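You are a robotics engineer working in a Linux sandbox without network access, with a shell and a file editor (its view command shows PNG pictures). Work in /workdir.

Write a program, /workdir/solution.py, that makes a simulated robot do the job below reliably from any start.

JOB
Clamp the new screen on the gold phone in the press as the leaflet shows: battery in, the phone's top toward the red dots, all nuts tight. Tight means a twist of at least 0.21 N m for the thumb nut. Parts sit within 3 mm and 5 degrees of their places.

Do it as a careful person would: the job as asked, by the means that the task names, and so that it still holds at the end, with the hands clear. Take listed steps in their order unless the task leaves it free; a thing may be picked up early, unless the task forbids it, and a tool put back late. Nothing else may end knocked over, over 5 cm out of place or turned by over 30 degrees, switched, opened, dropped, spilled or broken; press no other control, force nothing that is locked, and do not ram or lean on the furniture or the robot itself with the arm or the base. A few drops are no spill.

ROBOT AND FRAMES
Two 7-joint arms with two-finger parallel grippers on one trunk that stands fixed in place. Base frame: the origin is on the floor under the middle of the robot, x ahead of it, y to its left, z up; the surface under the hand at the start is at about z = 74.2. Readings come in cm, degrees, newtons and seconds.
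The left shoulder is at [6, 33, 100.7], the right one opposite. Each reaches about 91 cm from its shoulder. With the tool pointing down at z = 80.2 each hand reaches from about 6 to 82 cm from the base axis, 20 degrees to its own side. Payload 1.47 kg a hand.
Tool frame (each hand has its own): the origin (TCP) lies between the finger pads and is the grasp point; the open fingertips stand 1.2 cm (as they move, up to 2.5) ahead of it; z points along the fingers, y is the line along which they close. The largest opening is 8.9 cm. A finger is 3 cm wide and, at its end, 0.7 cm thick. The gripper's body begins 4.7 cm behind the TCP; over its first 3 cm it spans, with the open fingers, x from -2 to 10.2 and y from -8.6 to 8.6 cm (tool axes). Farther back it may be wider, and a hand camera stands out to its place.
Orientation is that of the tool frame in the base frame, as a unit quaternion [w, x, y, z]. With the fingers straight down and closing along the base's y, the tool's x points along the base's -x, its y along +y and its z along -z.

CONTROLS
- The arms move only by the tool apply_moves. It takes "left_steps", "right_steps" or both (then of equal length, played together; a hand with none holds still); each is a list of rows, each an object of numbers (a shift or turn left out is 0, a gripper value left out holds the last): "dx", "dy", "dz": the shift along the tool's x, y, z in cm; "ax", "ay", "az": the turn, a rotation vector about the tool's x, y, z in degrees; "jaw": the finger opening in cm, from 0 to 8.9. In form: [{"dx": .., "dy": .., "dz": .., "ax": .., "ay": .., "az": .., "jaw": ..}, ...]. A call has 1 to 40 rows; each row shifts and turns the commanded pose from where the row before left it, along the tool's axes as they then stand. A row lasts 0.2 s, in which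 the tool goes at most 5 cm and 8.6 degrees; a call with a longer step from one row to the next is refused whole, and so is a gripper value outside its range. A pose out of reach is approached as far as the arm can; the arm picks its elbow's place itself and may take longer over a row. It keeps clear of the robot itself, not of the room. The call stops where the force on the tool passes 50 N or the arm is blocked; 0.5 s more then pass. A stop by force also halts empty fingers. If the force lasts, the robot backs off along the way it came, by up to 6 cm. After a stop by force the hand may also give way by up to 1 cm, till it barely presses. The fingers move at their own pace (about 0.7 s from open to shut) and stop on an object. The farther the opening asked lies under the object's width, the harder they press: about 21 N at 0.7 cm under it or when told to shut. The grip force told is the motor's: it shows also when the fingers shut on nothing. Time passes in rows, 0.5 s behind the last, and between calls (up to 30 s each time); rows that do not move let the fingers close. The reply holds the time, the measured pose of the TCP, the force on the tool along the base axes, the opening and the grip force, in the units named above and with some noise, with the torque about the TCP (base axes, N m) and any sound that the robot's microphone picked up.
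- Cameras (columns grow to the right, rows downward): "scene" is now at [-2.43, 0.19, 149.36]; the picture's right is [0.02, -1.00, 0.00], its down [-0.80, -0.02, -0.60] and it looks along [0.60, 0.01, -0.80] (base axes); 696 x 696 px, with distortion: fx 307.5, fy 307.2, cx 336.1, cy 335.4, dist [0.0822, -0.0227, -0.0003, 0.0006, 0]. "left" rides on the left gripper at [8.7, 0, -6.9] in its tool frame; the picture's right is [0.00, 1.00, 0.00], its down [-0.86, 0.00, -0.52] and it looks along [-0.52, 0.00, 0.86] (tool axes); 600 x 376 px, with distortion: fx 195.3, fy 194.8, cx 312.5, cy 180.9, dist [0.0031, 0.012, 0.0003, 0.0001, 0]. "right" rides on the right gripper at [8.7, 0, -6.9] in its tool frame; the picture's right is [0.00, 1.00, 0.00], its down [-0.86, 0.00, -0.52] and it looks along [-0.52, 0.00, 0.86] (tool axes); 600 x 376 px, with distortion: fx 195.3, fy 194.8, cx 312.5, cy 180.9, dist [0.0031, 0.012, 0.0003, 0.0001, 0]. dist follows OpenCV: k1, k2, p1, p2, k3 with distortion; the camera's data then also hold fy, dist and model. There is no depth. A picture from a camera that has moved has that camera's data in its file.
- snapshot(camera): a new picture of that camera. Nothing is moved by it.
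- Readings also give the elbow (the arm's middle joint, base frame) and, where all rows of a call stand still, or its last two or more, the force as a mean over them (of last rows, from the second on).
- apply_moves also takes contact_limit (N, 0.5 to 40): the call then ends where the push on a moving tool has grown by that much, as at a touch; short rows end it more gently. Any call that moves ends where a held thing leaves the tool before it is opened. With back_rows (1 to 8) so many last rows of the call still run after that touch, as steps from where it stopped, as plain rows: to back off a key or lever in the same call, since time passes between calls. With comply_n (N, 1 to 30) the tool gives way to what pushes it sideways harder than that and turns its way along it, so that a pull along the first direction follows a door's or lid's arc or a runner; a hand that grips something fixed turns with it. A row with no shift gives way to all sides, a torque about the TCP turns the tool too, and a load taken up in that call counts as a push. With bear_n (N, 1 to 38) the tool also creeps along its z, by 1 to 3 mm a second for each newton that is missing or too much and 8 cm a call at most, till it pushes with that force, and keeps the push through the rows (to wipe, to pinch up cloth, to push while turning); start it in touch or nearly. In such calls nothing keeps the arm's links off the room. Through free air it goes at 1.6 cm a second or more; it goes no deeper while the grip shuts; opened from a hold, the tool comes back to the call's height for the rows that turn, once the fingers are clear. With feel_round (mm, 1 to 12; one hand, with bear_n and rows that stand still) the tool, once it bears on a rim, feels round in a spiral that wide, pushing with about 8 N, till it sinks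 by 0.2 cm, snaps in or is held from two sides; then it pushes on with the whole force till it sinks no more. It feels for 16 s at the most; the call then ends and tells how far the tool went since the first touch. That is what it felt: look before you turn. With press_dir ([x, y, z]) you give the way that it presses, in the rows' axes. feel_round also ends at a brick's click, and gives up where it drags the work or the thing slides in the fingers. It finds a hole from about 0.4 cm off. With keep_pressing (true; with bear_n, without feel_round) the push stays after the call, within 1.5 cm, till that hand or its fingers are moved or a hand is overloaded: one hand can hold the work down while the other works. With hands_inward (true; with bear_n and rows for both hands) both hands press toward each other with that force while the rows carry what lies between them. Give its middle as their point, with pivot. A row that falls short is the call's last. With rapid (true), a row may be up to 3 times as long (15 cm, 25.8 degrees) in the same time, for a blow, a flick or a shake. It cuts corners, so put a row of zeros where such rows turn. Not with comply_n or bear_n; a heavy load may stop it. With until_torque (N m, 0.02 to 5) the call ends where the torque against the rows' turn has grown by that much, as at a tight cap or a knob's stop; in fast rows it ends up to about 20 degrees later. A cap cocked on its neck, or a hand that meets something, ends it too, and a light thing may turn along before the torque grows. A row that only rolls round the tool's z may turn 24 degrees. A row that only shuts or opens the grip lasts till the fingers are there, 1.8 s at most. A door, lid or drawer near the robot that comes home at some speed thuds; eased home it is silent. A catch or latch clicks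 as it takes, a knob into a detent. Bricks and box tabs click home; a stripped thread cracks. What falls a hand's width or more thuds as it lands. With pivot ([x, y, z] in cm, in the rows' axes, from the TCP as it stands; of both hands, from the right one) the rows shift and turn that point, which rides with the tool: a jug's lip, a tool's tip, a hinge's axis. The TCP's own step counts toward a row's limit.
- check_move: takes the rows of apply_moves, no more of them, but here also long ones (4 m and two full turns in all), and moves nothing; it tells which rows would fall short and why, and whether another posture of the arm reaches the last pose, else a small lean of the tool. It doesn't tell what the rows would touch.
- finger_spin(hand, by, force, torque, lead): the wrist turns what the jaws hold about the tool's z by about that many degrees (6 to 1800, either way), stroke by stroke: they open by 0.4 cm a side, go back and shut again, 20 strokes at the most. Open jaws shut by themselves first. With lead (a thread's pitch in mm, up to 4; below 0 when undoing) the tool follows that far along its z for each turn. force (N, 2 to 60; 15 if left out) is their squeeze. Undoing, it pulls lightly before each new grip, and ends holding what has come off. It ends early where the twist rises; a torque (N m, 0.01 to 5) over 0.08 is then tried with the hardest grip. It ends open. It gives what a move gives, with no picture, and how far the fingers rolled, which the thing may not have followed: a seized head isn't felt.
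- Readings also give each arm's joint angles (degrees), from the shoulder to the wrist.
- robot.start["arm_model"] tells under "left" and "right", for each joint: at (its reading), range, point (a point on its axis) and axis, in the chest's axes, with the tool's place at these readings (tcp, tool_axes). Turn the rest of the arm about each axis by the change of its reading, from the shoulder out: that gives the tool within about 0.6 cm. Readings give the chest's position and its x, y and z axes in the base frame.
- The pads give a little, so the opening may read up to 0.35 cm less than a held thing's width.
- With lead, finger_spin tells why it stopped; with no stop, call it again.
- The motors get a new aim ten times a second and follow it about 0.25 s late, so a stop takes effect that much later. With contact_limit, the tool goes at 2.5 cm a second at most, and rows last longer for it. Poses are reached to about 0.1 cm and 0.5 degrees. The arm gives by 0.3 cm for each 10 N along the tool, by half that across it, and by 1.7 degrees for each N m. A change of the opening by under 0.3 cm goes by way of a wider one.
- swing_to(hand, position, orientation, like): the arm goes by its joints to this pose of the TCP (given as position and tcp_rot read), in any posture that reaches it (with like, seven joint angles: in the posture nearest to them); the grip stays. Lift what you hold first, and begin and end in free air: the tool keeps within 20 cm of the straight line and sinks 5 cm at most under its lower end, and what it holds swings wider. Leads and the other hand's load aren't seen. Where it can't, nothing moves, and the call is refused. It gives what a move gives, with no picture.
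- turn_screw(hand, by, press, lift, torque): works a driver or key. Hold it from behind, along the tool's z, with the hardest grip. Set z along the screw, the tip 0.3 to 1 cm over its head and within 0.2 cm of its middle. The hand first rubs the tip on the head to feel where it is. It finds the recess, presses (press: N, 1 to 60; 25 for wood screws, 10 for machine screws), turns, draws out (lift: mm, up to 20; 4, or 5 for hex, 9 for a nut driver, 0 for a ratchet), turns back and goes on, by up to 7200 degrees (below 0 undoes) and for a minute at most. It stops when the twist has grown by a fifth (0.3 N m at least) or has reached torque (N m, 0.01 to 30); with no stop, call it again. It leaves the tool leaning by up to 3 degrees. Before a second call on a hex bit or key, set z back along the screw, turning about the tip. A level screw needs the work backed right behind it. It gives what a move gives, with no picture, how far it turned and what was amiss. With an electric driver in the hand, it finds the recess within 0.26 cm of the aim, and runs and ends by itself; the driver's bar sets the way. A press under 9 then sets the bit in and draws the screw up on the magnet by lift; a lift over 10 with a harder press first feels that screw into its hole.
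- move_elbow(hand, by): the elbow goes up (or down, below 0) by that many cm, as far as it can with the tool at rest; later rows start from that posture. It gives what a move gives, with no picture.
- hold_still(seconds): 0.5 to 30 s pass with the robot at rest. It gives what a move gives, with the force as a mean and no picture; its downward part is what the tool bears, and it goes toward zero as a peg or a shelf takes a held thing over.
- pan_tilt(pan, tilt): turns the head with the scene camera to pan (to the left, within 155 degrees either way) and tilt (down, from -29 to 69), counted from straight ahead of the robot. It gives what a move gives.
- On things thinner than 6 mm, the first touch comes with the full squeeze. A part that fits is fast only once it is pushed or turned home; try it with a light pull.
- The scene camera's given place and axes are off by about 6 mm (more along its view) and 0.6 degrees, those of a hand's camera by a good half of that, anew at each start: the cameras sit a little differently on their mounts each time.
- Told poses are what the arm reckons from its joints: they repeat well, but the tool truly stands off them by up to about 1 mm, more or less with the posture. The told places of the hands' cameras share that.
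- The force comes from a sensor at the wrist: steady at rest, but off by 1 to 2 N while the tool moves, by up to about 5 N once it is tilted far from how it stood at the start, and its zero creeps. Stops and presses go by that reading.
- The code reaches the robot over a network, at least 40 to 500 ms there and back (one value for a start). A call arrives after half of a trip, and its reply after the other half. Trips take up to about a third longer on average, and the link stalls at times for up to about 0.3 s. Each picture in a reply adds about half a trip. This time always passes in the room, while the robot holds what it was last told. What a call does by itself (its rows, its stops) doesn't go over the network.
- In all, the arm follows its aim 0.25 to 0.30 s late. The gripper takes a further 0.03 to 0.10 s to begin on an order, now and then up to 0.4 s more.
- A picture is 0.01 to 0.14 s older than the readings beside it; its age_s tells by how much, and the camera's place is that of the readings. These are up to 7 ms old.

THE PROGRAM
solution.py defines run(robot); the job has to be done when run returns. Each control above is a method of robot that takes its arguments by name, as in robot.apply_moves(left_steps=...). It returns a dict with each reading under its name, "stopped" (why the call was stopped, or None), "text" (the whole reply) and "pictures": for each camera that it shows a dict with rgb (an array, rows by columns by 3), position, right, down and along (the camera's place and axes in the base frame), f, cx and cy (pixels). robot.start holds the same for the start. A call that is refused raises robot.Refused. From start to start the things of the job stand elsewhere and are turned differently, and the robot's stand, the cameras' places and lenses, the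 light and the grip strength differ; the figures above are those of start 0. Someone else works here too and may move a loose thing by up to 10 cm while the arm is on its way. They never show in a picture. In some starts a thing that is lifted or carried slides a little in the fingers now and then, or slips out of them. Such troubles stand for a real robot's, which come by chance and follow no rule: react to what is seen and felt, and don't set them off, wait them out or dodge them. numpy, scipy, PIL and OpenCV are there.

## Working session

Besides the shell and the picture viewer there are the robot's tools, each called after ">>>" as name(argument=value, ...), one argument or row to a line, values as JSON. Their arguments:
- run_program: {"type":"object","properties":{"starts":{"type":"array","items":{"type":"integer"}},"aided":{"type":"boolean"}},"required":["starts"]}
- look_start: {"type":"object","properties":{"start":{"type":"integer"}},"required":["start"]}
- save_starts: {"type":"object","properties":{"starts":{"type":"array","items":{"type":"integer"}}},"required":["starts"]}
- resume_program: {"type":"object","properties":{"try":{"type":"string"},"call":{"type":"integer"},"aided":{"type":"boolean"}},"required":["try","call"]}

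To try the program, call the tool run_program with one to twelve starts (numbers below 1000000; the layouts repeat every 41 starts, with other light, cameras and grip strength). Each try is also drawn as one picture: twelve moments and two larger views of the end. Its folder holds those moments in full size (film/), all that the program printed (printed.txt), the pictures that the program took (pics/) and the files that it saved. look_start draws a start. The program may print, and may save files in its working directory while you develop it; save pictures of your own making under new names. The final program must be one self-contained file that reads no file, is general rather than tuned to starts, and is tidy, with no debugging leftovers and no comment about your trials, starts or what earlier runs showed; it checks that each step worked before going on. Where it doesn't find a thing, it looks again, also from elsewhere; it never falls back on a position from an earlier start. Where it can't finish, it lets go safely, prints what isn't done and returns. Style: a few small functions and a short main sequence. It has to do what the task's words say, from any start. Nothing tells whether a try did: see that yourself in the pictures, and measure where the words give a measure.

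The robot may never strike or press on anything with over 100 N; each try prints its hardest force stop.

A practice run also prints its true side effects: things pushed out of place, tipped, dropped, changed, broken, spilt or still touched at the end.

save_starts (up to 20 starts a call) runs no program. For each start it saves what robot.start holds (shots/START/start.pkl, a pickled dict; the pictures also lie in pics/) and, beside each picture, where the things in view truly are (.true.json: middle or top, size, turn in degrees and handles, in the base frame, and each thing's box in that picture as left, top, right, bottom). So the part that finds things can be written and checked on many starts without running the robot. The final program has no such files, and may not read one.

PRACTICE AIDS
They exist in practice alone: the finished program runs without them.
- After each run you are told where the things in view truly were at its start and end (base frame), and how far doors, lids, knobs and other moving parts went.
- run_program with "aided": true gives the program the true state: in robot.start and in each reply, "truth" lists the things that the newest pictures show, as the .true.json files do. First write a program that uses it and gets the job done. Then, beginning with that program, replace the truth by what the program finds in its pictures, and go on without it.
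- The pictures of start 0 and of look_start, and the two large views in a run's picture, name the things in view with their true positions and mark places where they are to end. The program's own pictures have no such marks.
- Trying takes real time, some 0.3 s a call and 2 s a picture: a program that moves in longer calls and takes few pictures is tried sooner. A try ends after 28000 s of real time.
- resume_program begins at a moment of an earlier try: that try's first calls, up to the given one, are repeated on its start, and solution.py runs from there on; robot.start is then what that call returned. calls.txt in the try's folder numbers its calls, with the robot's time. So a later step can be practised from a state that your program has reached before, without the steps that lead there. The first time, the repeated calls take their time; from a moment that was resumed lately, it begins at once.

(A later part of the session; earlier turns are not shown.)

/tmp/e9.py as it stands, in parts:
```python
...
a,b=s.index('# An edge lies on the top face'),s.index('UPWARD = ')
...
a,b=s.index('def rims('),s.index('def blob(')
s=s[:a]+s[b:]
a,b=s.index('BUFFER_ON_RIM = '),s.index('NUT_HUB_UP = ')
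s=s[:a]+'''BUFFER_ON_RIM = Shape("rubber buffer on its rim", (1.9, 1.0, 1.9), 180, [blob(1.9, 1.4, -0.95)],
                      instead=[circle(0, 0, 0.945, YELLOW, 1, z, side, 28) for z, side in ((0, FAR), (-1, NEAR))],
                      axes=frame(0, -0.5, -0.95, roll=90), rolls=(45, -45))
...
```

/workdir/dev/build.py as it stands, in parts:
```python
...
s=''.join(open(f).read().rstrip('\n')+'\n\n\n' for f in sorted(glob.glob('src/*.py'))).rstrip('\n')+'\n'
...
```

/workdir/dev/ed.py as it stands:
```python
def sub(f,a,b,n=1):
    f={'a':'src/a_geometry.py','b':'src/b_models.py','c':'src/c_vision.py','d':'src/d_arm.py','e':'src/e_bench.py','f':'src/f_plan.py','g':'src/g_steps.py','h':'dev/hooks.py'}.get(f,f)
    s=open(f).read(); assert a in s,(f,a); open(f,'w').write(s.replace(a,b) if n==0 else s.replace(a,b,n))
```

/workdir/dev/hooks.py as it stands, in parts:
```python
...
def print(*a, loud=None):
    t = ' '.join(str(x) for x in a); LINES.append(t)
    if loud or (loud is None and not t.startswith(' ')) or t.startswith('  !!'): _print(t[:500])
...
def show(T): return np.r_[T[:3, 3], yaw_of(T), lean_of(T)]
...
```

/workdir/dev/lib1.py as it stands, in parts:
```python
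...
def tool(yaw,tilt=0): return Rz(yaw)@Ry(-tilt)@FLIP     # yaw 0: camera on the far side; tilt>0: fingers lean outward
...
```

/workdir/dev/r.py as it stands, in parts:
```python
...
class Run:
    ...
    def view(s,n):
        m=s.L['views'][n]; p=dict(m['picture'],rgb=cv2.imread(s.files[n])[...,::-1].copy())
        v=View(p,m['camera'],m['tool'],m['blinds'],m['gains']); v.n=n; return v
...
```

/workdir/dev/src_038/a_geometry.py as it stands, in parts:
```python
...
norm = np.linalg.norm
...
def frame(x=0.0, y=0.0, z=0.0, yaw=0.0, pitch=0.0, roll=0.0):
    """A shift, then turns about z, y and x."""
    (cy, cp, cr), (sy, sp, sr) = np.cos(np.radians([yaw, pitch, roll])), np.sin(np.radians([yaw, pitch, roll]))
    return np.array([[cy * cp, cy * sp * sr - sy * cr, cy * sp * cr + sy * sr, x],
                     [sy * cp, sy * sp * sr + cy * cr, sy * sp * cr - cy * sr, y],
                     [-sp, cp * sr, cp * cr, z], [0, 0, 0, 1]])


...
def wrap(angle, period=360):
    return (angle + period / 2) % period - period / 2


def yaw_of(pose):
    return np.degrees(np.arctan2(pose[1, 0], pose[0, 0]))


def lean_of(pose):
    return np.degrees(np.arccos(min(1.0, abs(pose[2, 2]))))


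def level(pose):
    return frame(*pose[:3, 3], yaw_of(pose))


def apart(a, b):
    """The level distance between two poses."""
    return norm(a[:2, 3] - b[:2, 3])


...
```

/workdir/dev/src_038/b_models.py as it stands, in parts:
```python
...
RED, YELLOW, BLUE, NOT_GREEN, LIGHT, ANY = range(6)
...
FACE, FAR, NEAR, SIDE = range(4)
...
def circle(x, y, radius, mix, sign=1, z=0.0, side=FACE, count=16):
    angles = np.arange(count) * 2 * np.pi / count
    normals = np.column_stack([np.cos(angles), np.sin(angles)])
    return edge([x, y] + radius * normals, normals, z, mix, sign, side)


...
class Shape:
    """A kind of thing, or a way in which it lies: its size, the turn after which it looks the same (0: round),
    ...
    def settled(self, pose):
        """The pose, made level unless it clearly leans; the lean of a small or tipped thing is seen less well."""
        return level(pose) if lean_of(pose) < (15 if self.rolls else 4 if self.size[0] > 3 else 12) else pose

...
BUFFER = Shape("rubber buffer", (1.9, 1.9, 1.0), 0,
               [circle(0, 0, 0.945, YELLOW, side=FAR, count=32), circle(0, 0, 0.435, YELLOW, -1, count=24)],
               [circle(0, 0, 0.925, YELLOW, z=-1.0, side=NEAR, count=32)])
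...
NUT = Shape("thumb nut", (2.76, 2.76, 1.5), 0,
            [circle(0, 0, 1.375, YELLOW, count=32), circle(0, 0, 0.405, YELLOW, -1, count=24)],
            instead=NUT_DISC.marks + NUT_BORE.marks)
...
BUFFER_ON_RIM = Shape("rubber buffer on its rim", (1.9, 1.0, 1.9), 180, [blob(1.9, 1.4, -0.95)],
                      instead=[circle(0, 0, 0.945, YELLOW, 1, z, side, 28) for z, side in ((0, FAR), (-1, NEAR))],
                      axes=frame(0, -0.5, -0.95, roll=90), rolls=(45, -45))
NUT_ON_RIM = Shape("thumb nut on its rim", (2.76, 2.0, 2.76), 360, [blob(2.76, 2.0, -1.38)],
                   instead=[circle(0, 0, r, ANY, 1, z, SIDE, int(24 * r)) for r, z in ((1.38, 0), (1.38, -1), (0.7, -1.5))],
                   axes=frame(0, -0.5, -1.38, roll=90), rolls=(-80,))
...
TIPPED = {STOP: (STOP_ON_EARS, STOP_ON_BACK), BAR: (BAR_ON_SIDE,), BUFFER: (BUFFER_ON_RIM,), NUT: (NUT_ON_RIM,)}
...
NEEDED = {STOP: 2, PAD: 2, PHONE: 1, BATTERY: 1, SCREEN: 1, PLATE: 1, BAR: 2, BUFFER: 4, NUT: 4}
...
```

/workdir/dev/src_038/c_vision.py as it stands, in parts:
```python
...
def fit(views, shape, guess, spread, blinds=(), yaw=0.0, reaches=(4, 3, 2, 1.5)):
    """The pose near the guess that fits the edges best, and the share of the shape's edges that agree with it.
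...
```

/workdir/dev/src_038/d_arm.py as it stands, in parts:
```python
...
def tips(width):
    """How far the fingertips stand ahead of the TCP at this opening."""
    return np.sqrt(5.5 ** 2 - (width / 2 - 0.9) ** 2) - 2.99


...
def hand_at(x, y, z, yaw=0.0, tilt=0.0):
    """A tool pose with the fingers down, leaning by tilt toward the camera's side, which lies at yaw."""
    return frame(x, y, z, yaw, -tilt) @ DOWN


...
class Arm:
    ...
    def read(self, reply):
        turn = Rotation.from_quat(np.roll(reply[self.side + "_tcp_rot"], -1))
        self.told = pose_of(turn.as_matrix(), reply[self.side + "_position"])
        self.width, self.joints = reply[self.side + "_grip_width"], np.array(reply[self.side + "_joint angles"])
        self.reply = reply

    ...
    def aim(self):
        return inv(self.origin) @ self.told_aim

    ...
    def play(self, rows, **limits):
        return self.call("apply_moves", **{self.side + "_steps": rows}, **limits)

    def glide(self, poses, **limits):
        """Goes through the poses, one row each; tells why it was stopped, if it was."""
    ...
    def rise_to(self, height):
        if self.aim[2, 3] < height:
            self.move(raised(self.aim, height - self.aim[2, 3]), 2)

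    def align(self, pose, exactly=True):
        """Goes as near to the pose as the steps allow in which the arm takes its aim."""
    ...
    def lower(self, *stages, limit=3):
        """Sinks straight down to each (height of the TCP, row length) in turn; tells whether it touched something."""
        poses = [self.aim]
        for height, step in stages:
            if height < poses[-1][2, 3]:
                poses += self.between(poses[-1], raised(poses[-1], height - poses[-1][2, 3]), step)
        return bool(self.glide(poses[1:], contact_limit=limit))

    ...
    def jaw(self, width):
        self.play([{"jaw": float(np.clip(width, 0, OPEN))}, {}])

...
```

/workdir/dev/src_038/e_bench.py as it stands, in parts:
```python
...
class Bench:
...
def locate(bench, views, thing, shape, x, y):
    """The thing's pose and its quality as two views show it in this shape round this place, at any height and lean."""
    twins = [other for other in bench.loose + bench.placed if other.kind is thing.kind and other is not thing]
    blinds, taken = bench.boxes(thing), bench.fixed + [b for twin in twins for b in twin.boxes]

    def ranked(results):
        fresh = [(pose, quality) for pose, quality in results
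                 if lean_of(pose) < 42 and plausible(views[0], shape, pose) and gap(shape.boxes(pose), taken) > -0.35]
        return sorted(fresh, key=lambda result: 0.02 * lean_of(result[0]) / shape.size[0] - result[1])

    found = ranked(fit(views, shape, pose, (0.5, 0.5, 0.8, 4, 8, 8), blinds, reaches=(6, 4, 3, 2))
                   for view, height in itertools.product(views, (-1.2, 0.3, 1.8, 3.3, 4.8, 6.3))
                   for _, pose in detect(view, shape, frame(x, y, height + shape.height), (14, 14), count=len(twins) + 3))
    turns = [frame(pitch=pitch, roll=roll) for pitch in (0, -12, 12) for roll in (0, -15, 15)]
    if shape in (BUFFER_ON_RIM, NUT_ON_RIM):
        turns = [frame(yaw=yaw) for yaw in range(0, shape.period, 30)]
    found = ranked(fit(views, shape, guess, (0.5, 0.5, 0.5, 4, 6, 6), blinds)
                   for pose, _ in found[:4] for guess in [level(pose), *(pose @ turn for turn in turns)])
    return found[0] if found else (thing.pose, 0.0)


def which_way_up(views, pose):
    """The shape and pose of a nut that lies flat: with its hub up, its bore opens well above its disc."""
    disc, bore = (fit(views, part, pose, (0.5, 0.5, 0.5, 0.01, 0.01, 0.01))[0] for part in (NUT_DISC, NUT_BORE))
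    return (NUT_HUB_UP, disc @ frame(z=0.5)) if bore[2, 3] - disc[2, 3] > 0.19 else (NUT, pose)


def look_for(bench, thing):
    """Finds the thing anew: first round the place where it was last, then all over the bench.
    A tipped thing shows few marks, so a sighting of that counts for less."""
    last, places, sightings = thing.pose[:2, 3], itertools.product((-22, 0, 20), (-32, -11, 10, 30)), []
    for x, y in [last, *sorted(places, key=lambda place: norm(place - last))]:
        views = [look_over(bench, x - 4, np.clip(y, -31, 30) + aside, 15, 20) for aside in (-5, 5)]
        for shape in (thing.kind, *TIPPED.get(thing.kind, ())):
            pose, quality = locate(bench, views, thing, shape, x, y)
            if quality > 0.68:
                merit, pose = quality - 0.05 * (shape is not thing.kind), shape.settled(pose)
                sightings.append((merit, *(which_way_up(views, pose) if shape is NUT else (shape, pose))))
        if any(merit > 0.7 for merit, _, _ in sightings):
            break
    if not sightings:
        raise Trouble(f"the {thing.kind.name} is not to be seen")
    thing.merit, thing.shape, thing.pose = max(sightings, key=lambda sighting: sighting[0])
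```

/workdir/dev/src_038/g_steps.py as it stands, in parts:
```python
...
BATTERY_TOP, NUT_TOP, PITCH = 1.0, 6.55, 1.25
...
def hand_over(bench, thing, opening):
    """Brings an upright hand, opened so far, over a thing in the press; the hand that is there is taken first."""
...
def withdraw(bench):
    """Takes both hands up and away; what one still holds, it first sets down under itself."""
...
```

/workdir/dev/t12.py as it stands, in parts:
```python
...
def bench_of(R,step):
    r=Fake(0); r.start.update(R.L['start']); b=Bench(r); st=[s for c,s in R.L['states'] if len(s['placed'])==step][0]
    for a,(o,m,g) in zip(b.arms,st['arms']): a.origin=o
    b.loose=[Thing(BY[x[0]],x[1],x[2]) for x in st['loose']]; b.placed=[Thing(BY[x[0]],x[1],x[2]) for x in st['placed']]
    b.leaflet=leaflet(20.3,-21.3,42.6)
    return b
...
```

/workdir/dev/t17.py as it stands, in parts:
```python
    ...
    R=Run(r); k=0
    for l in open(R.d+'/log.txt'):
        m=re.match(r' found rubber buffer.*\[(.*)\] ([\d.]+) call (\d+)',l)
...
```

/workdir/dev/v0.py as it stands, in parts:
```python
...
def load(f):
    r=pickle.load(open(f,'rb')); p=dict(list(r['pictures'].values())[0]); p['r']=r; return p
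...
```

```bash
cd /workdir && cat > dev/t18.py <<'E'
"""buffer hole radius in the logged close fits"""
exec(open('dev/r.py').read().split("if __name__")[0])
import collections
def B(r): return Shape("rubber buffer", (1.9, 1.9, 1.0), 0,
               [circle(0, 0, 0.945, YELLOW, side=FAR, count=32), circle(0, 0, r, YELLOW, -1, count=24)],
               [circle(0, 0, 0.925, YELLOW, z=-1.0, side=NEAR, count=32)])
S={r:B(r) for r in (0.435,0.41,0.39,0.37)}
SP=dict(in_hand=(0.3,0.1,0.04,0.5,1.5,0.5),find_again=(0.4,0.4,0.15,3,1.5,1.5),check_seat=(0.3,0.3,0.15,2,1,1))
res=collections.defaultdict(list)
for k in (48,43,44,50,51,52,55,58,60,42,46,54):
    R=Run(f'38_{k}')
    for f in R.fits:
        if f['shape']=='rubber buffer' and f['who'] in SP and f['q']>0.5:
            vs=[R.view(n) for n in f['views']]; out=[fit(vs,s,f['pose'],SP[f['who']] if f['who']!='in_hand' else (0.3,0.3,0.04,0.5,1,1),list(f['blinds'])) for s in S.values()]
            res[f['who']].append([q for p,q in out]+[norm((p-out[0][0])[:2,3]) for p,q in out[1:]])
for w,v in res.items():
    v=np.array(v); print(w,len(v),'mean',v.mean(0).round(3),'min',v.min(0)[:4].round(2),'max',v.max(0)[4:].round(3))
E
python dev/t18.py
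```

```text
find_again 107 mean [0.94 0.95 0.93 0.88 0.03 0.05 0.06] min [0.64 0.75 0.75 0.58] max [0.06 0.08 0.11]
in_hand 49 mean [0.84 0.81 0.76 0.69 0.01 0.03 0.04] min [0.68 0.63 0.58 0.52] max [0.03 0.04 0.07]
check_seat 46 mean [0.99 0.96 0.93 0.88 0.01 0.01 0.02] min [0.93 0.86 0.79 0.77] max [0.02 0.03 0.04]
```

```bash
cd /workdir && grep -H " found .*\(on its\|hub up\)" runs/*/log.txt | sed 's/runs\///; s/\/log.txt//' | cut -c1-130 | grep -v "038_start4[234]" | head -40; grep -h " found " runs/0{26,30,38}_*/log.txt | grep -v "on its" | awk '{q=$(NF-2); print q}' | sort -n | head -20 | tr '\n' ' '
```

```text
027_start18: found end stop on its ears [-15.6    3.35   2.3  -56.24   0.  ] 0.74 call 84
028_start5: found end stop on its back [-14.17  -5.89   2.37  73.37   0.  ] 0.8 call 79
031_start49: found thumb nut with its hub up [  0.04 -14.52   0.35   2.81   0.  ] 0.79 call 557
031_start49: found thumb nut on its rim [ -10.87  -14.39    1.51 -109.58    0.  ] 0.62 call 802
032_start46: found clamp bar on its side [  1.64 -31.4    0.41  31.43   0.  ] 0.89 call 292
035_start42: found thumb nut on its rim [  -9.52   20.03    2.11 -119.56    0.  ] 0.8 call 470
035_start42: found thumb nut on its rim [  -9.5   -14.59    1.62 -138.95    0.  ] 0.84 call 508
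036_start41: found rubber buffer on its rim [ -10.5   -15.18    1.14 -115.73    0.  ] 0.75 call 316
037_start41: found rubber buffer on its rim [ -10.55  -15.31    1.27 -110.96    0.  ] 0.81 call 316
038_start50: found thumb nut on its rim [ -1.08 -10.09   1.55 101.23   0.  ] 0.66 call 671
038_start50: found thumb nut on its rim [ -9.94 -15.05   1.39 133.23   0.  ] 0.84 call 709
0.6 0.61 0.62 0.62 0.62 0.63 0.64 0.64 0.65 0.73 0.74 0.76 0.76 0.79 0.81 0.84 0.85 0.86 0.86 0.87 
```

```bash
cd /workdir && cat > /tmp/e.py <<'E'
exec(open('dev/ed.py').read())
sub('b','circle(0, 0, 0.435, YELLOW, -1, count=24)','circle(0, 0, 0.42, YELLOW, -1, count=24)')
sub('e','''    def ranked(results):
        fresh = [(pose, quality) for pose, quality in results
                 if lean_of(pose) < 42 and''','''    def ranked(results, lean=42):
        fresh = [(pose, quality) for pose, quality in results
                 if lean_of(pose) < lean and''')
sub('e','''    turns = [frame(pitch=pitch, roll=roll) for pitch in (0, -12, 12) for roll in (0, -15, 15)]
    if shape in (BUFFER_ON_RIM, NUT_ON_RIM):
        turns = [frame(yaw=yaw) for yaw in range(0, shape.period, 30)]
    found = ranked(fit(views, shape, guess, (0.5, 0.5, 0.5, 4, 6, 6), blinds)
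                   for pose, _ in found[:4] for guess in [level(pose), *(pose @ turn for turn in turns)])
''','''    turns, lean = [frame(pitch=pitch, roll=roll) for pitch in (0, -12, 12) for roll in (0, -15, 15)], 42
    if shape in (BUFFER_ON_RIM, NUT_ON_RIM):
        turns, lean = [frame(yaw=yaw) for yaw in range(0, shape.period, 30)], 13
    guesses = [guess for pose, _ in found[:4] for guess in [level(pose), *(pose @ turn for turn in turns)]]
    found = ranked((fit(views, shape, guess, (0.5, 0.5, 0.5, 4, 6, 6), blinds) for guess in guesses), lean)
''')
E
python /tmp/e.py; python dev/build.py; python - <<'E'
import pickle,glob
for r,c in (('027_start18',84),('028_start5',79),('031_start49',802),('035_start42',470),('035_start42',508),('038_start50',671),('038_start50',709),('036_start41',316),('032_start46',292)):
    L=pickle.load(open(f'/workdir/runs/{r}/log.pkl','rb')); vs=[n for n in sorted(L['views']) if n<=c]; 
    print(r,c,vs[-4:],[len(s['placed']) for cc,s in L['states'] if cc<=c][-1])
E
grep -n " found \|Trying" runs/038_start50/log.txt | cut -c1-120
```

```text
1512 lines
226:Trying again: the held thing has left the fingers
229:Trying again: stopped in row 2 (left hand): the held thing left the tool; the commanded pose is now the measured one
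235: found phone [-11.92  24.59   0.62  12.8    0.  ] 0.92 call 197
677:Trying again: the thumb nut is not where it was seen
686: found thumb nut [-19.77 -30.03   0.04   0.05   0.  ] 1.0 call 551
701:Trying again: the held thing has left the fingers
704:Trying again: stopped in row 2 (right hand): the held thing left the tool; the commanded pose is now the measured on
712: found thumb nut [-19.64 -29.82   0.15  -0.71   0.  ] 1.0 call 571
728:Trying again: stopped in row 17 (right hand): the held thing left the tool; the commanded pose is now the measured o
791: found thumb nut on its rim [ -1.08 -10.09   1.55 101.23   0.  ] 0.66 call 671
826: found thumb nut on its rim [ -9.94 -15.05   1.39 133.23   0.  ] 0.84 call 709
856: found thumb nut [ -9.5  -16.02   0.29   2.38   0.  ] 1.0 call 736Traceback (most recent call last):
  File "<stdin>", line 4, in <module>
IndexError: list index out of range
```

```bash
cd /workdir && python - <<'E'
import pickle,glob
for r,c in (('027_start18',84),('028_start5',79),('031_start49',802),('035_start42',470),('035_start42',508),('038_start50',671),('038_start50',709),('036_start41',316),('032_start46',292)):
    L=pickle.load(open(f'/workdir/runs/{r}/log.pkl','rb')); vs=[n for n in sorted(L['views']) if n<=c]; 
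    print(r,c,vs[-4:],[(cc,len(s['placed'])) for cc,s in L['states'] if cc<=c][-1:], len(L['states']))
E
sed -n 728,792p runs/038_start50/log.txt | cut -c1-100 | grep -v "^    #" 
```

```text
027_start18 84 [82, 84] [] 1
028_start5 79 [77, 79] [] 1
031_start49 802 [795, 798, 800, 802] [] 1
035_start42 470 [468, 470] [] 1
035_start42 508 [501, 503, 505, 508] [] 1
038_start50 671 [663, 665, 668, 671] [(538, 16)] 19
038_start50 709 [701, 704, 706, 709] [(538, 16)] 19
036_start41 316 [297, 300, 313, 316] [] 1
032_start46 292 [289, 292] [] 1
Trying again: stopped in row 17 (right hand): the held thing left the tool; the commanded pose is no
 found thumb nut on its rim [ -1.08 -10.09   1.55 101.23   0.  ] 0.66 call 671
  plan thumb nut on its rim [ -1.08 -10.09   1.55 101.23] left yaw 180 tilt 0 open 3.1 -> [-10.   -1
```

```bash
cd /workdir && grep -n "== step\|^ found\|Trying" runs/038_start50/log.txt | cut -c1-90 | tail -14; python - <<'E'
import pickle
L=pickle.load(open('/workdir/runs/038_start50/log.pkl','rb'))
print([(n,L['views'][n]['tool'][:2,3].round(0).tolist()) for n in sorted(L['views']) if 585<=n<=671])
E
```

```text
531: == step 13 rubber buffer call 431 t 666/700 real 1168
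556: == step 14 thumb nut call 450 t 666/730 real 1210
614: == step 15 thumb nut call 495 t 666/975 real 1572
669: == step 16 thumb nut call 538 t 666/1243 real 1976
677:Trying again: the thumb nut is not where it was seen
686: found thumb nut [-19.77 -30.03   0.04   0.05   0.  ] 1.0 call 551
701:Trying again: the held thing has left the fingers
704:Trying again: stopped in row 2 (right hand): the held thing left the tool; the command
712: found thumb nut [-19.64 -29.82   0.15  -0.71   0.  ] 1.0 call 571
728:Trying again: stopped in row 17 (right hand): the held thing left the tool; the comman
791: found thumb nut on its rim [ -1.08 -10.09   1.55 101.23   0.  ] 0.66 call 671
826: found thumb nut on its rim [ -9.94 -15.05   1.39 133.23   0.  ] 0.84 call 709
856: found thumb nut [ -9.5  -16.02   0.29   2.38   0.  ] 1.0 call 736
915: == step 17 thumb nut call 783 t 1562/1876 real 2841
[(586, [-1.0, -10.0]), (588, [-1.0, -0.0]), (590, [-4.0, -16.0]), (592, [-4.0, -6.0]), (594, [-4.0, 5.0]), (602, [-4.0, 15.0]), (607, [16.0, -16.0]), (609, [16.0, -6.0]), (614, [16.0, 5.0]), (616, [16.0, 15.0]), (623, [-26.0, -16.0]), (626, [-26.0, -6.0]), (631, [-4.0, -36.0]), (633, [-4.0, -26.0]), (637, [-26.0, 5.0]), (639, [-26.0, 15.0]), (642, [16.0, -36.0]), (644, [16.0, -26.0]), (648, [-4.0, 25.0]), (650, [-4.0, 35.0]), (654, [-26.0, -36.0]), (657, [-26.0, -26.0]), (663, [16.0, 25.0]), (665, [16.0, 35.0]), (668, [-14.0, 25.0]), (671, [-14.0, 35.0])]
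```

```bash
cd /workdir && (NEAR='-3.8,-4.8' OUT=ov2.png python dev/t12.py 38_50 16 nut 586,588 590,592 > /tmp/a.txt 2>&1 &); NEAR='3.8,4.8' python dev/t12.py 38_43 10 buffer 373,375 385,388; sleep 20; cat /tmp/a.txt; grep -n "== step\|^ found" runs/038_start43/log.txt | cut -c1-90 | tail -16 | head -8
```

```text
373,375 rubber buffer [3.87 4.7  4.98 0.04 5.52] 0.94 4
373,375 rubber buffer on its rim [ -1.29 -19.49   0.34 -61.68  12.41] 0.71 5
385,388 rubber buffer [-3.89 -4.82  5.07  2.97  4.31] 0.92 5
385,388 rubber buffer on its rim [ -1.56 -18.83   0.35 -82.57   7.07] 0.34 5
586,588 thumb nut [ 3.88  3.7   7.87 10.69  1.63] 0.59 4
586,588 thumb nut on its rim [ -3.68   4.48   6.17 -24.98   4.03] 0.53 6
590,592 thumb nut [-3.4  -5.66  7.92 17.    1.71] 0.51 4
590,592 thumb nut on its rim [ -1.1   -9.96   1.56 100.36   8.51] 0.78 6
329: == step 8 clamp bar call 268 t 421/234 real 826
358: == step 9 clamp bar call 291 t 428/460 real 873
386: == step 10 rubber buffer call 313 t 428/492 real 911
416: == step 11 rubber buffer call 336 t 428/533 real 969
444: == step 12 rubber buffer call 358 t 428/565 real 1008
464: found rubber buffer on its rim [ -1.28 -19.55   0.74 -56.69  21.82] 0.79 call 375
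479: found rubber buffer on its rim [ -1.74 -19.23   0.36 -85.72  36.78] 0.91 call 388
503: found rubber buffer on its rim [ -1.76 -19.29   0.3  -84.41  38.26] 0.95 call 410
```

```bash
cd /workdir && cat > /tmp/t.py <<'E'
exec(open('dev/t12.py').read().split("if __name__=='__main__':\n    R=Run(sys.argv[1]); b=bench_of")[0])
for r,vs,word,near in (('27_18',(82,84),'stop',(-15.6,3.3)),('28_5',(77,79),'stop',(-14,-5.9))):
    R=Run(r); b=bench_of(R,len(R.L['states'][0][1]['placed'])); kind=[s for s in NEEDED if word in s.name][0]
    th=min((t for t in b.loose if t.kind is kind),key=lambda t:apart(t.pose,frame(*near)),default=None)
    views=[R.view(n) for n in vs]; c=np.mean([v.tool[:2,3] for v in views],0)+(4,0)
    for shape in (kind,*TIPPED.get(kind,())):
        pose,q=locate(b,views,th,shape,*c); print(r,shape.name,show(pose),round(q,2),flush=True)
E
(python /tmp/t.py > /tmp/a.txt 2>&1 &);  NEAR='3.8,4.8' python dev/t12.py 38_43 12 buffer 373,375 385,388; sleep 15; cat /tmp/a.txt | tail -8
```

```text
373,375 rubber buffer [ -1.12 -19.47  -0.16  -6.74   4.54] 0.65 5
373,375 rubber buffer on its rim [ -1.29 -19.49   0.34 -61.68  12.41] 0.71 5
385,388 rubber buffer [ -1.2  -19.26   0.13   2.23   0.39] 0.71 5
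385,388 rubber buffer on its rim [ -1.56 -18.83   0.35 -82.57   7.07] 0.34 5
27_18 end stop [-12.39   3.4    1.98  93.76  10.38] 0.37
27_18 end stop on its ears [-15.6    3.35   2.3  -56.22   0.11] 0.94
27_18 end stop on its back [-15.52   3.32   2.64 -55.36  16.11] 0.69
28_5 end stop [-14.62  -6.37   0.28 -57.3    4.47] 0.27
28_5 end stop on its ears [-13.6   -6.09   2.2   72.84   5.51] 0.85
28_5 end stop on its back [-14.17  -5.89   2.36  73.34   2.88] 1.0
```

```bash
cd /workdir && cat > /tmp/e.py <<'E'
exec(open('dev/ed.py').read())
sub('e','''            if quality > 0.68:
                merit, pose = quality - 0.05 * (shape is not thing.kind), shape.settled(pose)
                sightings.append((merit, *(which_way_up(views, pose) if shape is NUT else (shape, pose))))
''','''            if quality > 0.68 and shape is not thing.kind:
                sightings.append((quality - 0.05, shape, shape.settled(pose)))
            elif quality > 0.62 and shape is thing.kind:
                pose = shape.settled(pose)
                sightings.append((quality, *(which_way_up(views, pose) if shape is NUT else (shape, pose))))
                break
''')
E
python /tmp/e.py; python dev/build.py;  sed -n 444,466p runs/038_start43/log.txt | cut -c1-170; grep -n "Trying" runs/038_start4[24]/log.txt | cut -c1-140
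```

```text
1515 lines
 == step 12 rubber buffer call 358 t 428/565 real 1008
  plan rubber buffer [ -6.8  -34.78  -0.29   0.  ] right yaw 0 tilt 0 open 3.5 -> [ 3.8 -4.8  5.1 15. ] True
    #359 t566 r take/jaw [-3.69 -4.7  11.4  15.33  1.96] w3.48 g0.1 F[0.3, 0.0, 0.1] T[0.0, 0.03, -0.01]
    #360 t570 r take/travel/follow [ -6.7  -34.77   6.92   0.15   0.36] w3.48 g0.0 F[0.1, 0.4, 0.0] T[-0.07, 0.02, 0.01]
    #361 t571 r swing_totravel/straighten/swing [ -6.81 -34.78   6.83   0.15   0.41] w3.48 g0.0 F[0.5, 0.4, -0.4] T[-0.06, 0.05, 0.0]
    #362 t572 r take/travel/follow [ -6.75 -34.78   6.42  -0.31   0.36] w3.48 g0.0 F[0.3, 0.2, -0.3] T[-0.03, 0.04, 0.0]
    best find_again [363] rubber buffer q0.79 [ -6.78 -34.72  -0.3    0.01   1.14] d[ 0.02  0.05 -0.02] [-0.3 -1.1  0. ]
    #364 t573 r align/move/follow [ -6.76 -34.67   6.43  -0.31   0.36] w3.48 g0.1 F[0.1, 0.4, -0.3] T[-0.06, 0.01, 0.0]
    #365 t575 r take/lower [ -6.74 -34.69   2.65  -0.31   0.36] w3.48 g0.0 F[0.4, 0.4, -0.5] T[-0.05, 0.05, -0.01]
    best find_again [363, 366] rubber buffer q0.81 [ -6.72 -34.75  -0.21   0.01   1.55] d[ 0.06 -0.02  0.1 ] [-0.4 -1.5 -0. ]
    #367 t578 r take/lower [ -6.69 -34.72   1.52  -0.31   0.36] w3.48 g0.1 F[0.4, -0.1, -0.2] T[0.01, 0.05, -0.01]
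    #368 t579 r take/jaw [ -6.7  -34.72   1.51  -0.31   0.36] w1.89 g19.8 F[0.7, 0.0, -0.1] T[0.01, 0.11, 0.0]
    #369 t580 r take/move/follow [ -6.72 -34.71   3.48  -0.31   0.36] w1.89 g20.4 F[0.2, 0.3, -0.2] T[-0.04, 0.01, 0.0]
  took 1.89 [-0.02  0.    1.71]
    #370 t584 r insert/travel/follow [ 2.28 -8.59 10.06 13.24  0.51] w1.08 g0.1 F[-0.3, 1.8, -0.8] T[-0.16, 0.01, 0.0] STOP row 14 (right hand): the held thing left the t
  !! insert: stopped in row 14 (right hand): the held thing left the tool; the commanded pose is now the measured one
Trying again: stopped in row 14 (right hand): the held thing left the tool; the commanded pose is now the measured one
    #371 t586 r look_for/look_over/jaw [ 2.4  -8.98 10.19 13.01  0.58] w8.84 g0.0 F[0.6, 0.0, 0.3] T[0.0, 0.08, 0.0]
    #372 t587 r look_over/travel/follow [ -1.66 -13.95  15.09  -0.28  20.17] w8.84 g0.2 F[-0.1, 0.4, -0.2] T[-0.06, -0.01, -0.02]
    #374 t590 r look_over/travel/follow [-1.54 -3.86 15.08 -0.4  20.17] w8.84 g0.0 F[0.6, 0.1, -0.3] T[-0.02, 0.05, 0.0]
 found rubber buffer on its rim [ -1.28 -19.55   0.74 -56.69  21.82] 0.79 call 375
  plan rubber buffer on its rim [ -1.28 -19.55   0.74 -56.69] right yaw 270 tilt 8 open 3.5 -> [-10.   -15.     0.98 109.7 ] False
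    #376 t604 r take/jaw [-1.53 -3.91 15.08 -0.28 20.17] w3.48 g0.0 F[0.5, 0.4, -0.3] T[-0.07, 0.03, -0.02]
runs/038_start42/log.txt:438:Trying again: the rubber buffer has moved in the fingers
runs/038_start42/log.txt:556:Trying again: the rubber buffer on its rim is not where it was seen
runs/038_start44/log.txt:464:Trying again: the rubber buffer has moved in the fingers
runs/038_start44/log.txt:522:Trying again: something is in the way to the rubber buffer on its rim
runs/038_start44/log.txt:641:Trying again: something is in the way to the rubber buffer on its rim
runs/038_start44/log.txt:660:Trying again: the rubber buffer on its rim is not where it was seen
runs/038_start44/log.txt:1006:Trying again: the held thing has left the fingers
runs/038_start44/log.txt:1009:Trying again: stopped in row 1 (right hand): the held thing left the tool; the commanded pose is now the measu
```

```bash
cd /workdir && ls dev; for f in dev/x*.py; do echo "--- $f"; head -c 700 $f; done; ls runs | sed 's/_start.*//' | uniq -c | tr '\n' ' '; grep -h "finger_spin" runs/038_start48/log.txt | cut -c1-260 | head -20
```

```text
build.py
cal0.pkl
crop.py
ed.py
hooks.py
k1.py
k2.py
lib0.py
lib1.py
lint.py
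m1.py
m2.pkl
m2.py
m3.py
m4.py
m5.py
m6.py
m7.py
m8.py
nuts.pkl
r.py
refine.py
sheet.py
src_020
src_026
src_030
src_038
t1.py
t10.py
t11.py
t12.py
t13.py
t14.py
t15.py
t16.py
t17.py
t18.py
t2.py
t3.py
t4.py
t5.py
t6.py
t7.py
t8.py
t9.py
top.py
v0.py
x1.py
x2.py
x3.py
x4.py
x5.py
--- dev/x1.py
arm = bench.right
def st(w): print(w, show(arm.pose), arm.joints.round(0), 'ideal', arm.posture(arm.pose, 1.2).round(0), arm.reply['right_elbow'], arm.reply['t'], [l for l in arm.reply['text'].split('\n') if not l.startswith(('left', 'right_', 'chest', 'head', 't:'))], loud=True)
st('start')
for by in (30, 30):
    arm.call('move_elbow', hand='right', by=by); st('elbow')
arm.move(hand_at(0, -10, 14, 100), 2.5); st('moved')
arm.call('move_elbow', hand='right', by=30); st('elbow')
arm.move(hand_at(-4, 5, 14, -100), 2.5); st('moved')
arm.call('move_elbow', hand='right', by=30); st('elbow')
arm.move(hand_at(-22, -34, 22, 0, 25), 2.5); st('moved')
arm.call('move_elbow', hand='right', by=30); st('--- dev/x2.py
seat=frame(7.45,0,STOP_TOP,90)
th=min((t for t in bench.loose if t.kind is STOP),key=lambda t:apart(t.pose,seat)); th.merit=0; th.pose=bench.busy.pose
_install(bench, STOP, seat, PIN_TOP)
withdraw(bench)
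--- dev/x3.py
phone = bench.placed[3].pose
seat=frame(*phone[:2, 3], BATTERY_TOP, yaw_of(phone)) @ frame(-0.48, -0.87)
th=[t for t in bench.loose if t.kind is BATTERY][0]; th.merit=0; th.pose=seat
_install(bench, BATTERY, seat, 1.4)
print(show(seat),show(th.pose))
withdraw(bench)
--- dev/x4.py
shape,seat,guides=list(steps(bench))[len(bench.placed)] if len(bench.placed)>3 else None
th=min((t for t in bench.loose if t.kind is shape),key=lambda t:apart(t.pose,seat)); th.merit=0; th.pose=bench.busy.pose
_install(bench, shape, seat, guides)
withdraw(bench)
--- dev/x5.py
shape,seat,guides=list(steps(bench))[len(bench.placed)]
th=min((t for t in bench.loose if t.kind is shape),key=lambda t:apart(t.pose,seat))
if shape is BUFFER:
    th.shape=Shape("flipper",BUFFER.size,0,BUFFER.marks,rolls=(86,-86)); HOLDS[th.shape]=HOLDS[BUFFER]
    bring(bench,th,seat,guides)
    while not bring(bench,th,seat,guides): pass
    withdraw(bench); raise Trouble('done')
else:
    th.merit=0; th.pose=bench.busy.pose if shape is BAR else frame(-2,19)
_install(bench, shape, seat, guides)
withdraw(bench)
      1 002       1 003       1 004       1 005       1 006       1 007       1 008       1 009       1 010       1 011       1 012       1 013       1 014       4 015       8 016       1 017       8 018       1 019      12 020       1 021       1 022       1 023       1 024       1 025      12 026       1 027       1 028       1 029      12 030       1 031       1 032       1 033       1 034       1 035       1 036       1 037      12 038     #438 t725 l finger_spintighten/<genexpr>/spin [  3.81   4.8    7.73 150.58   1.06] w4.12 g0.1 F[-0.3, 0.6, -0.4] T[-0.09, -0.02, -0.01]
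    #444 t802 l finger_spintighten/<genexpr>/spin [  3.84   4.79   7.74 -74.77   0.98] w4.24 g0.0 F[-0.2, 0.3, -0.3] T[-0.04, 0.0, -0.02] STOP the twist at the wrist rose to the torque asked for
    #450 t864 l finger_spintighten/spin [  3.86   4.8    8.27 -49.52   1.13] w4.28 g0.1 F[-0.2, 0.3, -0.4] T[-0.07, 0.0, 0.0] STOP the twist at the wrist rose to the torque asked for
    #489 t995 r finger_spintighten/<genexpr>/spin [  -3.8    -4.79    7.81 -159.97    0.46] w4.12 g0.0 F[-0.2, 0.3, 0.9] T[-0.02, -0.02, -0.02]
    #494 t1072 r finger_spintighten/<genexpr>/spin [ -3.82  -4.78   7.74 -15.3    1.04] w4.12 g0.1 F[-0.1, 0.4, 0.5] T[-0.05, 0.0, -0.01] STOP the twist at the wrist rose to the torque asked for
    #499 t1111 r finger_spintighten/spin [-3.89 -4.79  8.14 44.05  0.47] w4.24 g0.0 F[0.1, 0.4, 0.5] T[-0.05, 0.02, -0.03] STOP the twist at the wrist rose to the torque asked for
    #533 t1234 r finger_spintighten/<genexpr>/spin [   3.78   -4.75    7.67 -149.04    0.36] w4.12 g0.0 F[-0.1, 0.3, 1.0] T[-0.04, -0.02, -0.03]
    #539 t1311 r finger_spintighten/<genexpr>/spin [  3.74  -4.73   7.76 -49.43   1.06] w4.24 g0.1 F[0.1, 0.2, 0.9] T[-0.03, 0.02, -0.02] STOP the twist at the wrist rose to the torque asked for
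    #545 t1393 r finger_spintighten/spin [  3.72  -4.73   8.13 143.38   0.73] w4.2 g0.1 F[0.0, 0.2, 1.0] T[-0.03, 0.01, -0.03] STOP the twist at the wrist rose to the torque asked for
    #576 t1504 r finger_spintighten/<genexpr>/spin [  -3.82    4.85    7.85 -140.63    0.94] w4.12 g0.1 F[-0.2, 0.5, 1.0] T[-0.08, -0.01, -0.03]
    #580 t1580 r finger_spintighten/<genexpr>/spin [ -3.8    4.79   7.73 -57.54   0.77] w4.24 g0.1 F[-0.4, 0.5, 1.2] T[-0.08, -0.05, -0.03] STOP the twist at the wrist rose to the torque asked for
    #584 t1596 r finger_spintighten/spin [-3.82  4.84  8.06 32.26  0.34] w4.16 g0.1 F[-0.1, 0.6, 1.0] T[-0.1, -0.01, -0.04] STOP the twist at the wrist rose to the torque asked for
```

```bash
cd /workdir && python - <<'E'
import pickle
L=pickle.load(open('runs/038_start48/log.pkl','rb'))
for c in L['calls']:
    if 'finger_spin' in c[1]:
        print(c[0],[l[:200] for l in c[2].split('\n') if not l.startswith(('left','right','chest','head','t:'))])
print([(c,len(s['placed'])) for c,s in L['states']][-3:])
E
tail -5 runs/038_start48/calls.txt | cut -c1-150; cat dev/build.py; ls runs/038_start48; grep -n "tighten\|finger_spin" runs/0{10,11,12,13,14}*/log.txt 2>/dev/null | wc -l
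```

```text
438 ['fingers rolled: 1000.0', 'strokes: 7']
444 ['fingers rolled: 983.0', 'strokes: 8', 'stopped: the twist at the wrist rose to the torque asked for']
450 ['fingers rolled: 518.0', 'strokes: 7', 'stopped: the twist at the wrist rose to the torque asked for']
489 ['fingers rolled: 980.0', 'strokes: 6']
494 ['fingers rolled: 968.0', 'strokes: 8', 'stopped: the twist at the wrist rose to the torque asked for']
499 ['fingers rolled: 223.0', 'strokes: 5', 'stopped: the twist at the wrist rose to the torque asked for']
533 ['fingers rolled: 970.0', 'strokes: 6']
539 ['fingers rolled: 1009.0', 'strokes: 8', 'stopped: the twist at the wrist rose to the torque asked for']
545 ['fingers rolled: 634.0', 'strokes: 9', 'stopped: the twist at the wrist rose to the torque asked for']
576 ['fingers rolled: 960.0', 'strokes: 6']
580 ['fingers rolled: 1019.0', 'strokes: 8', 'stopped: the twist at the wrist rose to the torque asked for']
584 ['fingers rolled: 1.0', 'strokes: 2', 'stopped: the twist at the wrist rose to the torque asked for']
[(504, 16), (550, 17), (591, 18)]
587 1599.4 s apply_moves
588 1600.4 s apply_moves
589 1600.5 s snapshot
590 1605.6 s apply_moves
591 1606.6 s swing_to
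"""build.py [final] [resume RUN STEP] [until N] [extra FILE]"""
import sys,glob,pickle,base64
a=sys.argv[1:]
s=''.join(open(f).read().rstrip('\n')+'\n\n\n' for f in sorted(glob.glob('src/*.py'))).rstrip('\n')+'\n'
if 'final' not in a:
    r='None'
    if 'resume' in a:
        n,*kk=a[a.index('resume')+1].split('_'); d=glob.glob(f"runs/{int(n):03d}_start"+(kk[0] if kk else '*'))[0]; L=pickle.load(open(d+'/log.pkl','rb')); k=int(a[a.index('resume')+2])
        c,st=[x for x in L['states'] if len(x[1]['placed'])==k][0]
        r=f"pickle.loads(base64.b64decode({base64.b64encode(pickle.dumps(dict(call=c,state=st,start=L['start'])))!r}))"
        print('resume',d,'call',c)
    many=[]
    for x in a:
        if x.count(':')==2:
            run,k,call=x.split(':'); n,kk=run.split('_'); L=pickle.load(open(f"runs/{int(n):03d}_start{kk}/log.pkl",'rb'))
            st=[s_ for c,s_ in L['states'] if len(s_['placed'])==int(k)][0]; line=[c[1] for c in L['calls'] if c[0]==int(call)][0]; print(line[:200])
            many.append(dict(call=int(call),state=st,start=L['start'],t=float(line.split()[1][1:])))
    if many: r=f"pickle.loads(base64.b64decode({base64.b64encode(pickle.dumps(many))!r}))"
    s+=open('dev/hooks.py').read()+f"RESUME = {r}\nUNTIL = {a[a.index('until')+1] if 'until' in a else 99}\n"
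    s+=f"EXTRA = {open(a[a.index('extra')+1]).read()!r}\n" if 'extra' in a else "EXTRA = None\n"
open('solution.py','w').write(s); compile(s,'solution.py','exec'); print(len(s.splitlines()),'lines')
calls.txt
film
film.png
log.pkl
log.txt
pics
printed.txt
solution.py
6
```

```bash
cd /workdir && cat > dev/x6.py <<'E'
z = NUT_TOP - 0.95 + tips(NUT.size[0])
for nut in [t for t in bench.placed if t.kind is NUT]:
    arm = hand_over(bench, nut, 4.2)
    arm.lower((z, 0.3), limit=5)
    arm.align(hand_at(*nut.pose[:2, 3], z, yaw_of(arm.pose)))
    arm.jaw(0); arm.play([{}]*3)
    out=[]; y0=yaw_of(arm.pose); t0=arm.reply[arm.side+'_wrist_torque'][2]
    for k in range(7):
        arm.play([{'az':1.0}]*2+[{}]*2)
        out.append((round(wrap(yaw_of(arm.pose)-y0),1), round(arm.reply[arm.side+'_wrist_torque'][2]-t0,2)))
    print('NUT',show(nut.pose)[:3],arm.side,arm.reply[arm.side+'_grasp_force'],out,loud=True)
    arm.jaw(4.2); arm.rise_to(z+2.2)
withdraw(bench)
E
python dev/build.py resume 38_48 18 until 0 extra dev/x6.py
```

```text
resume runs/038_start48 call 591
1515 lines
```

>>> resume_program(
  try="runs/038_start48",
  call=591,
)

```text
start 48: the program ran to its end; ended at 1636 s after 19 calls; force stops 0; side effects: none; picture: runs/039_start48/film.png
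truly, at the start (base frame, cm): end stop middle [47.0, -26.8, 75.3], turned 57.0 degrees; end stop middle [56.3, -36.3, 75.3], turned -22.0 degrees; silicone pad middle [44.9, 13.9, 75.6], turned -90.0 degrees; silicone pad middle [60.9, 14.0, 75.7], turned -90.0 degrees; open phone middle [44.8, 22.9, 75.7], turned -90.0 degrees; flat battery pack middle [44.8, 31.9, 75.6], turned -90.0 degrees; new screen middle [60.8, 23.0, 75.6], turned -90.0 degrees; press plate middle [60.8, 32.0, 76.0], turned -90.0 degrees; clamp bar middle [69.8, -17.3, 74.8], turned 40.0 degrees; clamp bar middle [71.1, -31.7, 74.8], turned -62.0 degrees; rubber buffer middle [43.6, 1.7, 74.5], turned -72.0 degrees; rubber buffer middle [59.4, -13.8, 74.7], turned -154.0 degrees; rubber buffer middle [39.2, -13.7, 74.5], turned 173.0 degrees; rubber buffer middle [54.8, -22.0, 74.7], turned -130.0 degrees; thumb nut middle [70.5, -4.5, 74.9], turned -29.0 degrees; thumb nut middle [50.6, -13.3, 74.9], turned 67.0 degrees
truly, at the end (base frame, cm): end stop middle [64.9, -0.5, 76.5], turned -90.0 degrees; end stop middle [51.2, -0.5, 76.5], turned 90.0 degrees; silicone pad middle [58.0, -0.5, 77.1], turned -90.0 degrees; silicone pad middle [58.0, -0.5, 75.6], turned -90.0 degrees; open phone middle [58.0, -0.5, 76.2], turned -90.0 degrees; flat battery pack middle [57.6, -1.4, 76.2], turned -90.0 degrees; new screen middle [58.1, -0.5, 76.7], turned -90.0 degrees; press plate middle [58.1, -0.5, 77.8], turned -90.0 degrees; clamp bar middle [61.8, -0.4, 78.9], turned 90.0 degrees; clamp bar middle [54.2, -0.4, 78.9], turned 90.0 degrees; rubber buffer middle [54.1, -5.2, 80.0], turned -76.0 degrees; rubber buffer middle [61.9, 4.3, 80.0], turned -150.0 degrees; rubber buffer middle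 [54.3, 4.3, 80.0], turned 173.0 degrees; rubber buffer middle [61.8, -5.2, 80.0], turned -113.0 degrees; thumb nut middle [61.8, -5.3, 81.2], turned 54.0 degrees; thumb nut middle [54.2, -5.3, 81.2], turned 151.0 degrees
NUT [3.78 4.81 6.58] left 21.4 [(np.float64(-1.6), 0.14), (np.float64(-3.5), 0.24), (np.float64(-5.4), 0.27), (np.float64(-7.6), 0.17), (np.float64(-9.5), 0.12), (np.float64(-11.8), 0.2), (np.float64(-13.8), 0.17)]
CRASH Trouble('the left hand fell short') [('run', 1506), ('<module>', 3), ('hand_over', 1241), ('travel', 742), ('travel', 757)]
end call 610 real 51
```

```bash
cd /workdir; cut -c1-175 runs/039_start48/log.txt | head -30; ls runs/039_start48
```

```text
    #592 t1608 l hand_over/jaw [-2.   32.98 25.98 -0.1   0.26] w4.16 g0.0 F[-0.3, 0.1, -0.6] T[-0.01, -0.02, -0.02]
    #593 t1611 l hand_over/travel/follow [  3.82   4.78  12.28 -14.8    0.26] w4.16 g0.0 F[-0.4, 0.1, -0.2] T[-0.03, -0.06, -0.02]
    #594 t1612 l swing_totravel/straighten/swing [  3.75   4.83  12.25 -14.8    0.16] w4.16 g0.0 F[-0.1, 0.1, -0.3] T[-0.02, 0.0, -0.03]
    #595 t1613 l hand_over/travel/follow [  3.79   4.76  11.08 -15.27   0.34] w4.16 g0.1 F[-0.2, 0.0, -0.1] T[-0.01, 0.0, -0.03]
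    #596 t1614 l hand_over/jaw [  3.8    4.79  11.08 -15.27   0.47] w4.16 g0.1 F[-0.6, 0.3, -0.3] T[-0.05, -0.07, -0.02]
    #597 t1617 l lower [  3.79   4.77   8.06 -15.27   0.23] w4.16 g0.0 F[-0.4, 0.3, -0.7] T[-0.05, -0.03, -0.03]
    #598 t1618 l jaw [  3.81   4.82   8.06 -15.27   0.23] w2.72 g22.1 F[-1.2, 2.5, 0.7] T[-0.09, -0.04, 0.03]
    #599 t1619 l _run_code/<module> [  3.81   4.82   8.06 -15.27   0.23] w2.72 g21.8 F[-1.0, 2.9, 0.4] T[-0.1, 0.0, -0.01]
    #600 t1621 l _run_code/<module> [  3.79   4.83   8.03 -16.89   0.23] w2.72 g21.8 F[-1.3, 1.2, 0.2] T[0.01, -0.12, 0.13]
    #601 t1622 l _run_code/<module> [  3.79   4.83   8.03 -18.74   0.11] w2.72 g22.6 F[-0.2, 0.5, -0.6] T[-0.1, 0.07, 0.23]
    #602 t1623 l _run_code/<module> [  3.79   4.83   8.03 -20.71   0.  ] w2.72 g21.6 F[0.0, 0.1, -0.7] T[-0.07, 0.05, 0.26]
    #603 t1625 l _run_code/<module> [  3.79   4.83   8.03 -22.83   0.  ] w2.76 g22.0 F[-0.5, 0.0, -0.6] T[0.04, -0.11, 0.16]
    #604 t1626 l _run_code/<module> [  3.79   4.83   8.03 -24.8    0.  ] w2.76 g21.0 F[-0.9, 0.1, -0.3] T[0.03, -0.16, 0.11]
    #605 t1628 l _run_code/<module> [  3.79   4.83   8.03 -27.05   0.11] w2.76 g22.1 F[-0.3, 0.1, -0.6] T[0.02, -0.09, 0.19]
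    #606 t1629 l _run_code/<module> [  3.79   4.83   8.03 -29.05   0.11] w2.8 g21.4 F[-0.4, 0.5, -0.4] T[-0.01, -0.09, 0.16]
NUT [3.78 4.81 6.58] left 21.4 [(np.float64(-1.6), 0.14), (np.float64(-3.5), 0.24), (np.float64(-5.4), 0.27), (np.float64(-7.6), 0.17), (np.float64(-9.5), 0.12), (np.float64(-
    #607 t1630 l jaw [  3.79   4.83   8.03 -29.05   0.11] w4.2 g0.1 F[-0.5, 0.2, -0.1] T[-0.03, -0.06, -0.02]
    #608 t1631 l rise_to/move/follow [  3.75   4.79  10.25 -29.05   0.11] w4.2 g0.0 F[-0.3, 0.1, -0.9] T[-0.01, -0.01, -0.02]
    #609 t1632 r hand_over/jaw [-21.99 -40.04  27.04  -0.24   0.26] w4.16 g0.0 F[0.0, 0.5, 1.2] T[-0.08, 0.01, -0.05]
    #610 t1636 l travel/travel/follow [  5.05  33.61  25.94 -14.12   0.41] w4.2 g0.0 F[-0.6, 0.0, -0.7] T[0.01, -0.08, -0.02]
CRASH Trouble('the left hand fell short') [('run', 1506), ('<module>', 3), ('hand_over', 1241), ('travel', 742), ('travel', 757)]
end call 610 real 51
calls.txt
film
film.png
log.pkl
log.txt
printed.txt
solution.py
```

```bash
cd /workdir && cat > dev/x6.py <<'E'
z = NUT_TOP - 0.95 + tips(NUT.size[0])
def yaws(arm):
    tr = robot.snapshot(camera=arm.side)['truth']
    return [{k: v for k, v in t.items() if k not in ('box', 'size', 'name')} for t in tr if 'nut' in str(t.get('name'))]
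for nut in [t for t in bench.placed if t.kind is NUT]:
    arm = hand_over(bench, nut, 4.2)
    print('BEFORE', yaws(arm), loud=True)
    arm.lower((z, 0.3), limit=5)
    arm.align(hand_at(*nut.pose[:2, 3], z, yaw_of(arm.pose)))
    arm.play([{}]*3); t0=arm.reply[arm.side+'_wrist_torque'][2]
    arm.jaw(0); arm.play([{}]*3)
    out=[]; y0=yaw_of(arm.pose)
    for k in range(8):
        a=arm.aim@frame(yaw=1.15); arm.glide([a,a,a])
        tq=arm.reply[arm.side+'_wrist_torque'][2]-t0
        out.append((float(round(wrap(yaw_of(arm.pose)-y0),1)), round(tq,2)))
        if tq>0.235: break
    print('NUT',show(nut.pose)[:3],arm.side,out,loud=True)
    arm.jaw(4.2); arm.rise_to(z+3)
    print('AFTER', yaws(arm), loud=True)
withdraw(bench)
E
python dev/build.py resume 38_48 18 until 0 extra dev/x6.py
```

```text
resume runs/038_start48 call 591
1515 lines
```

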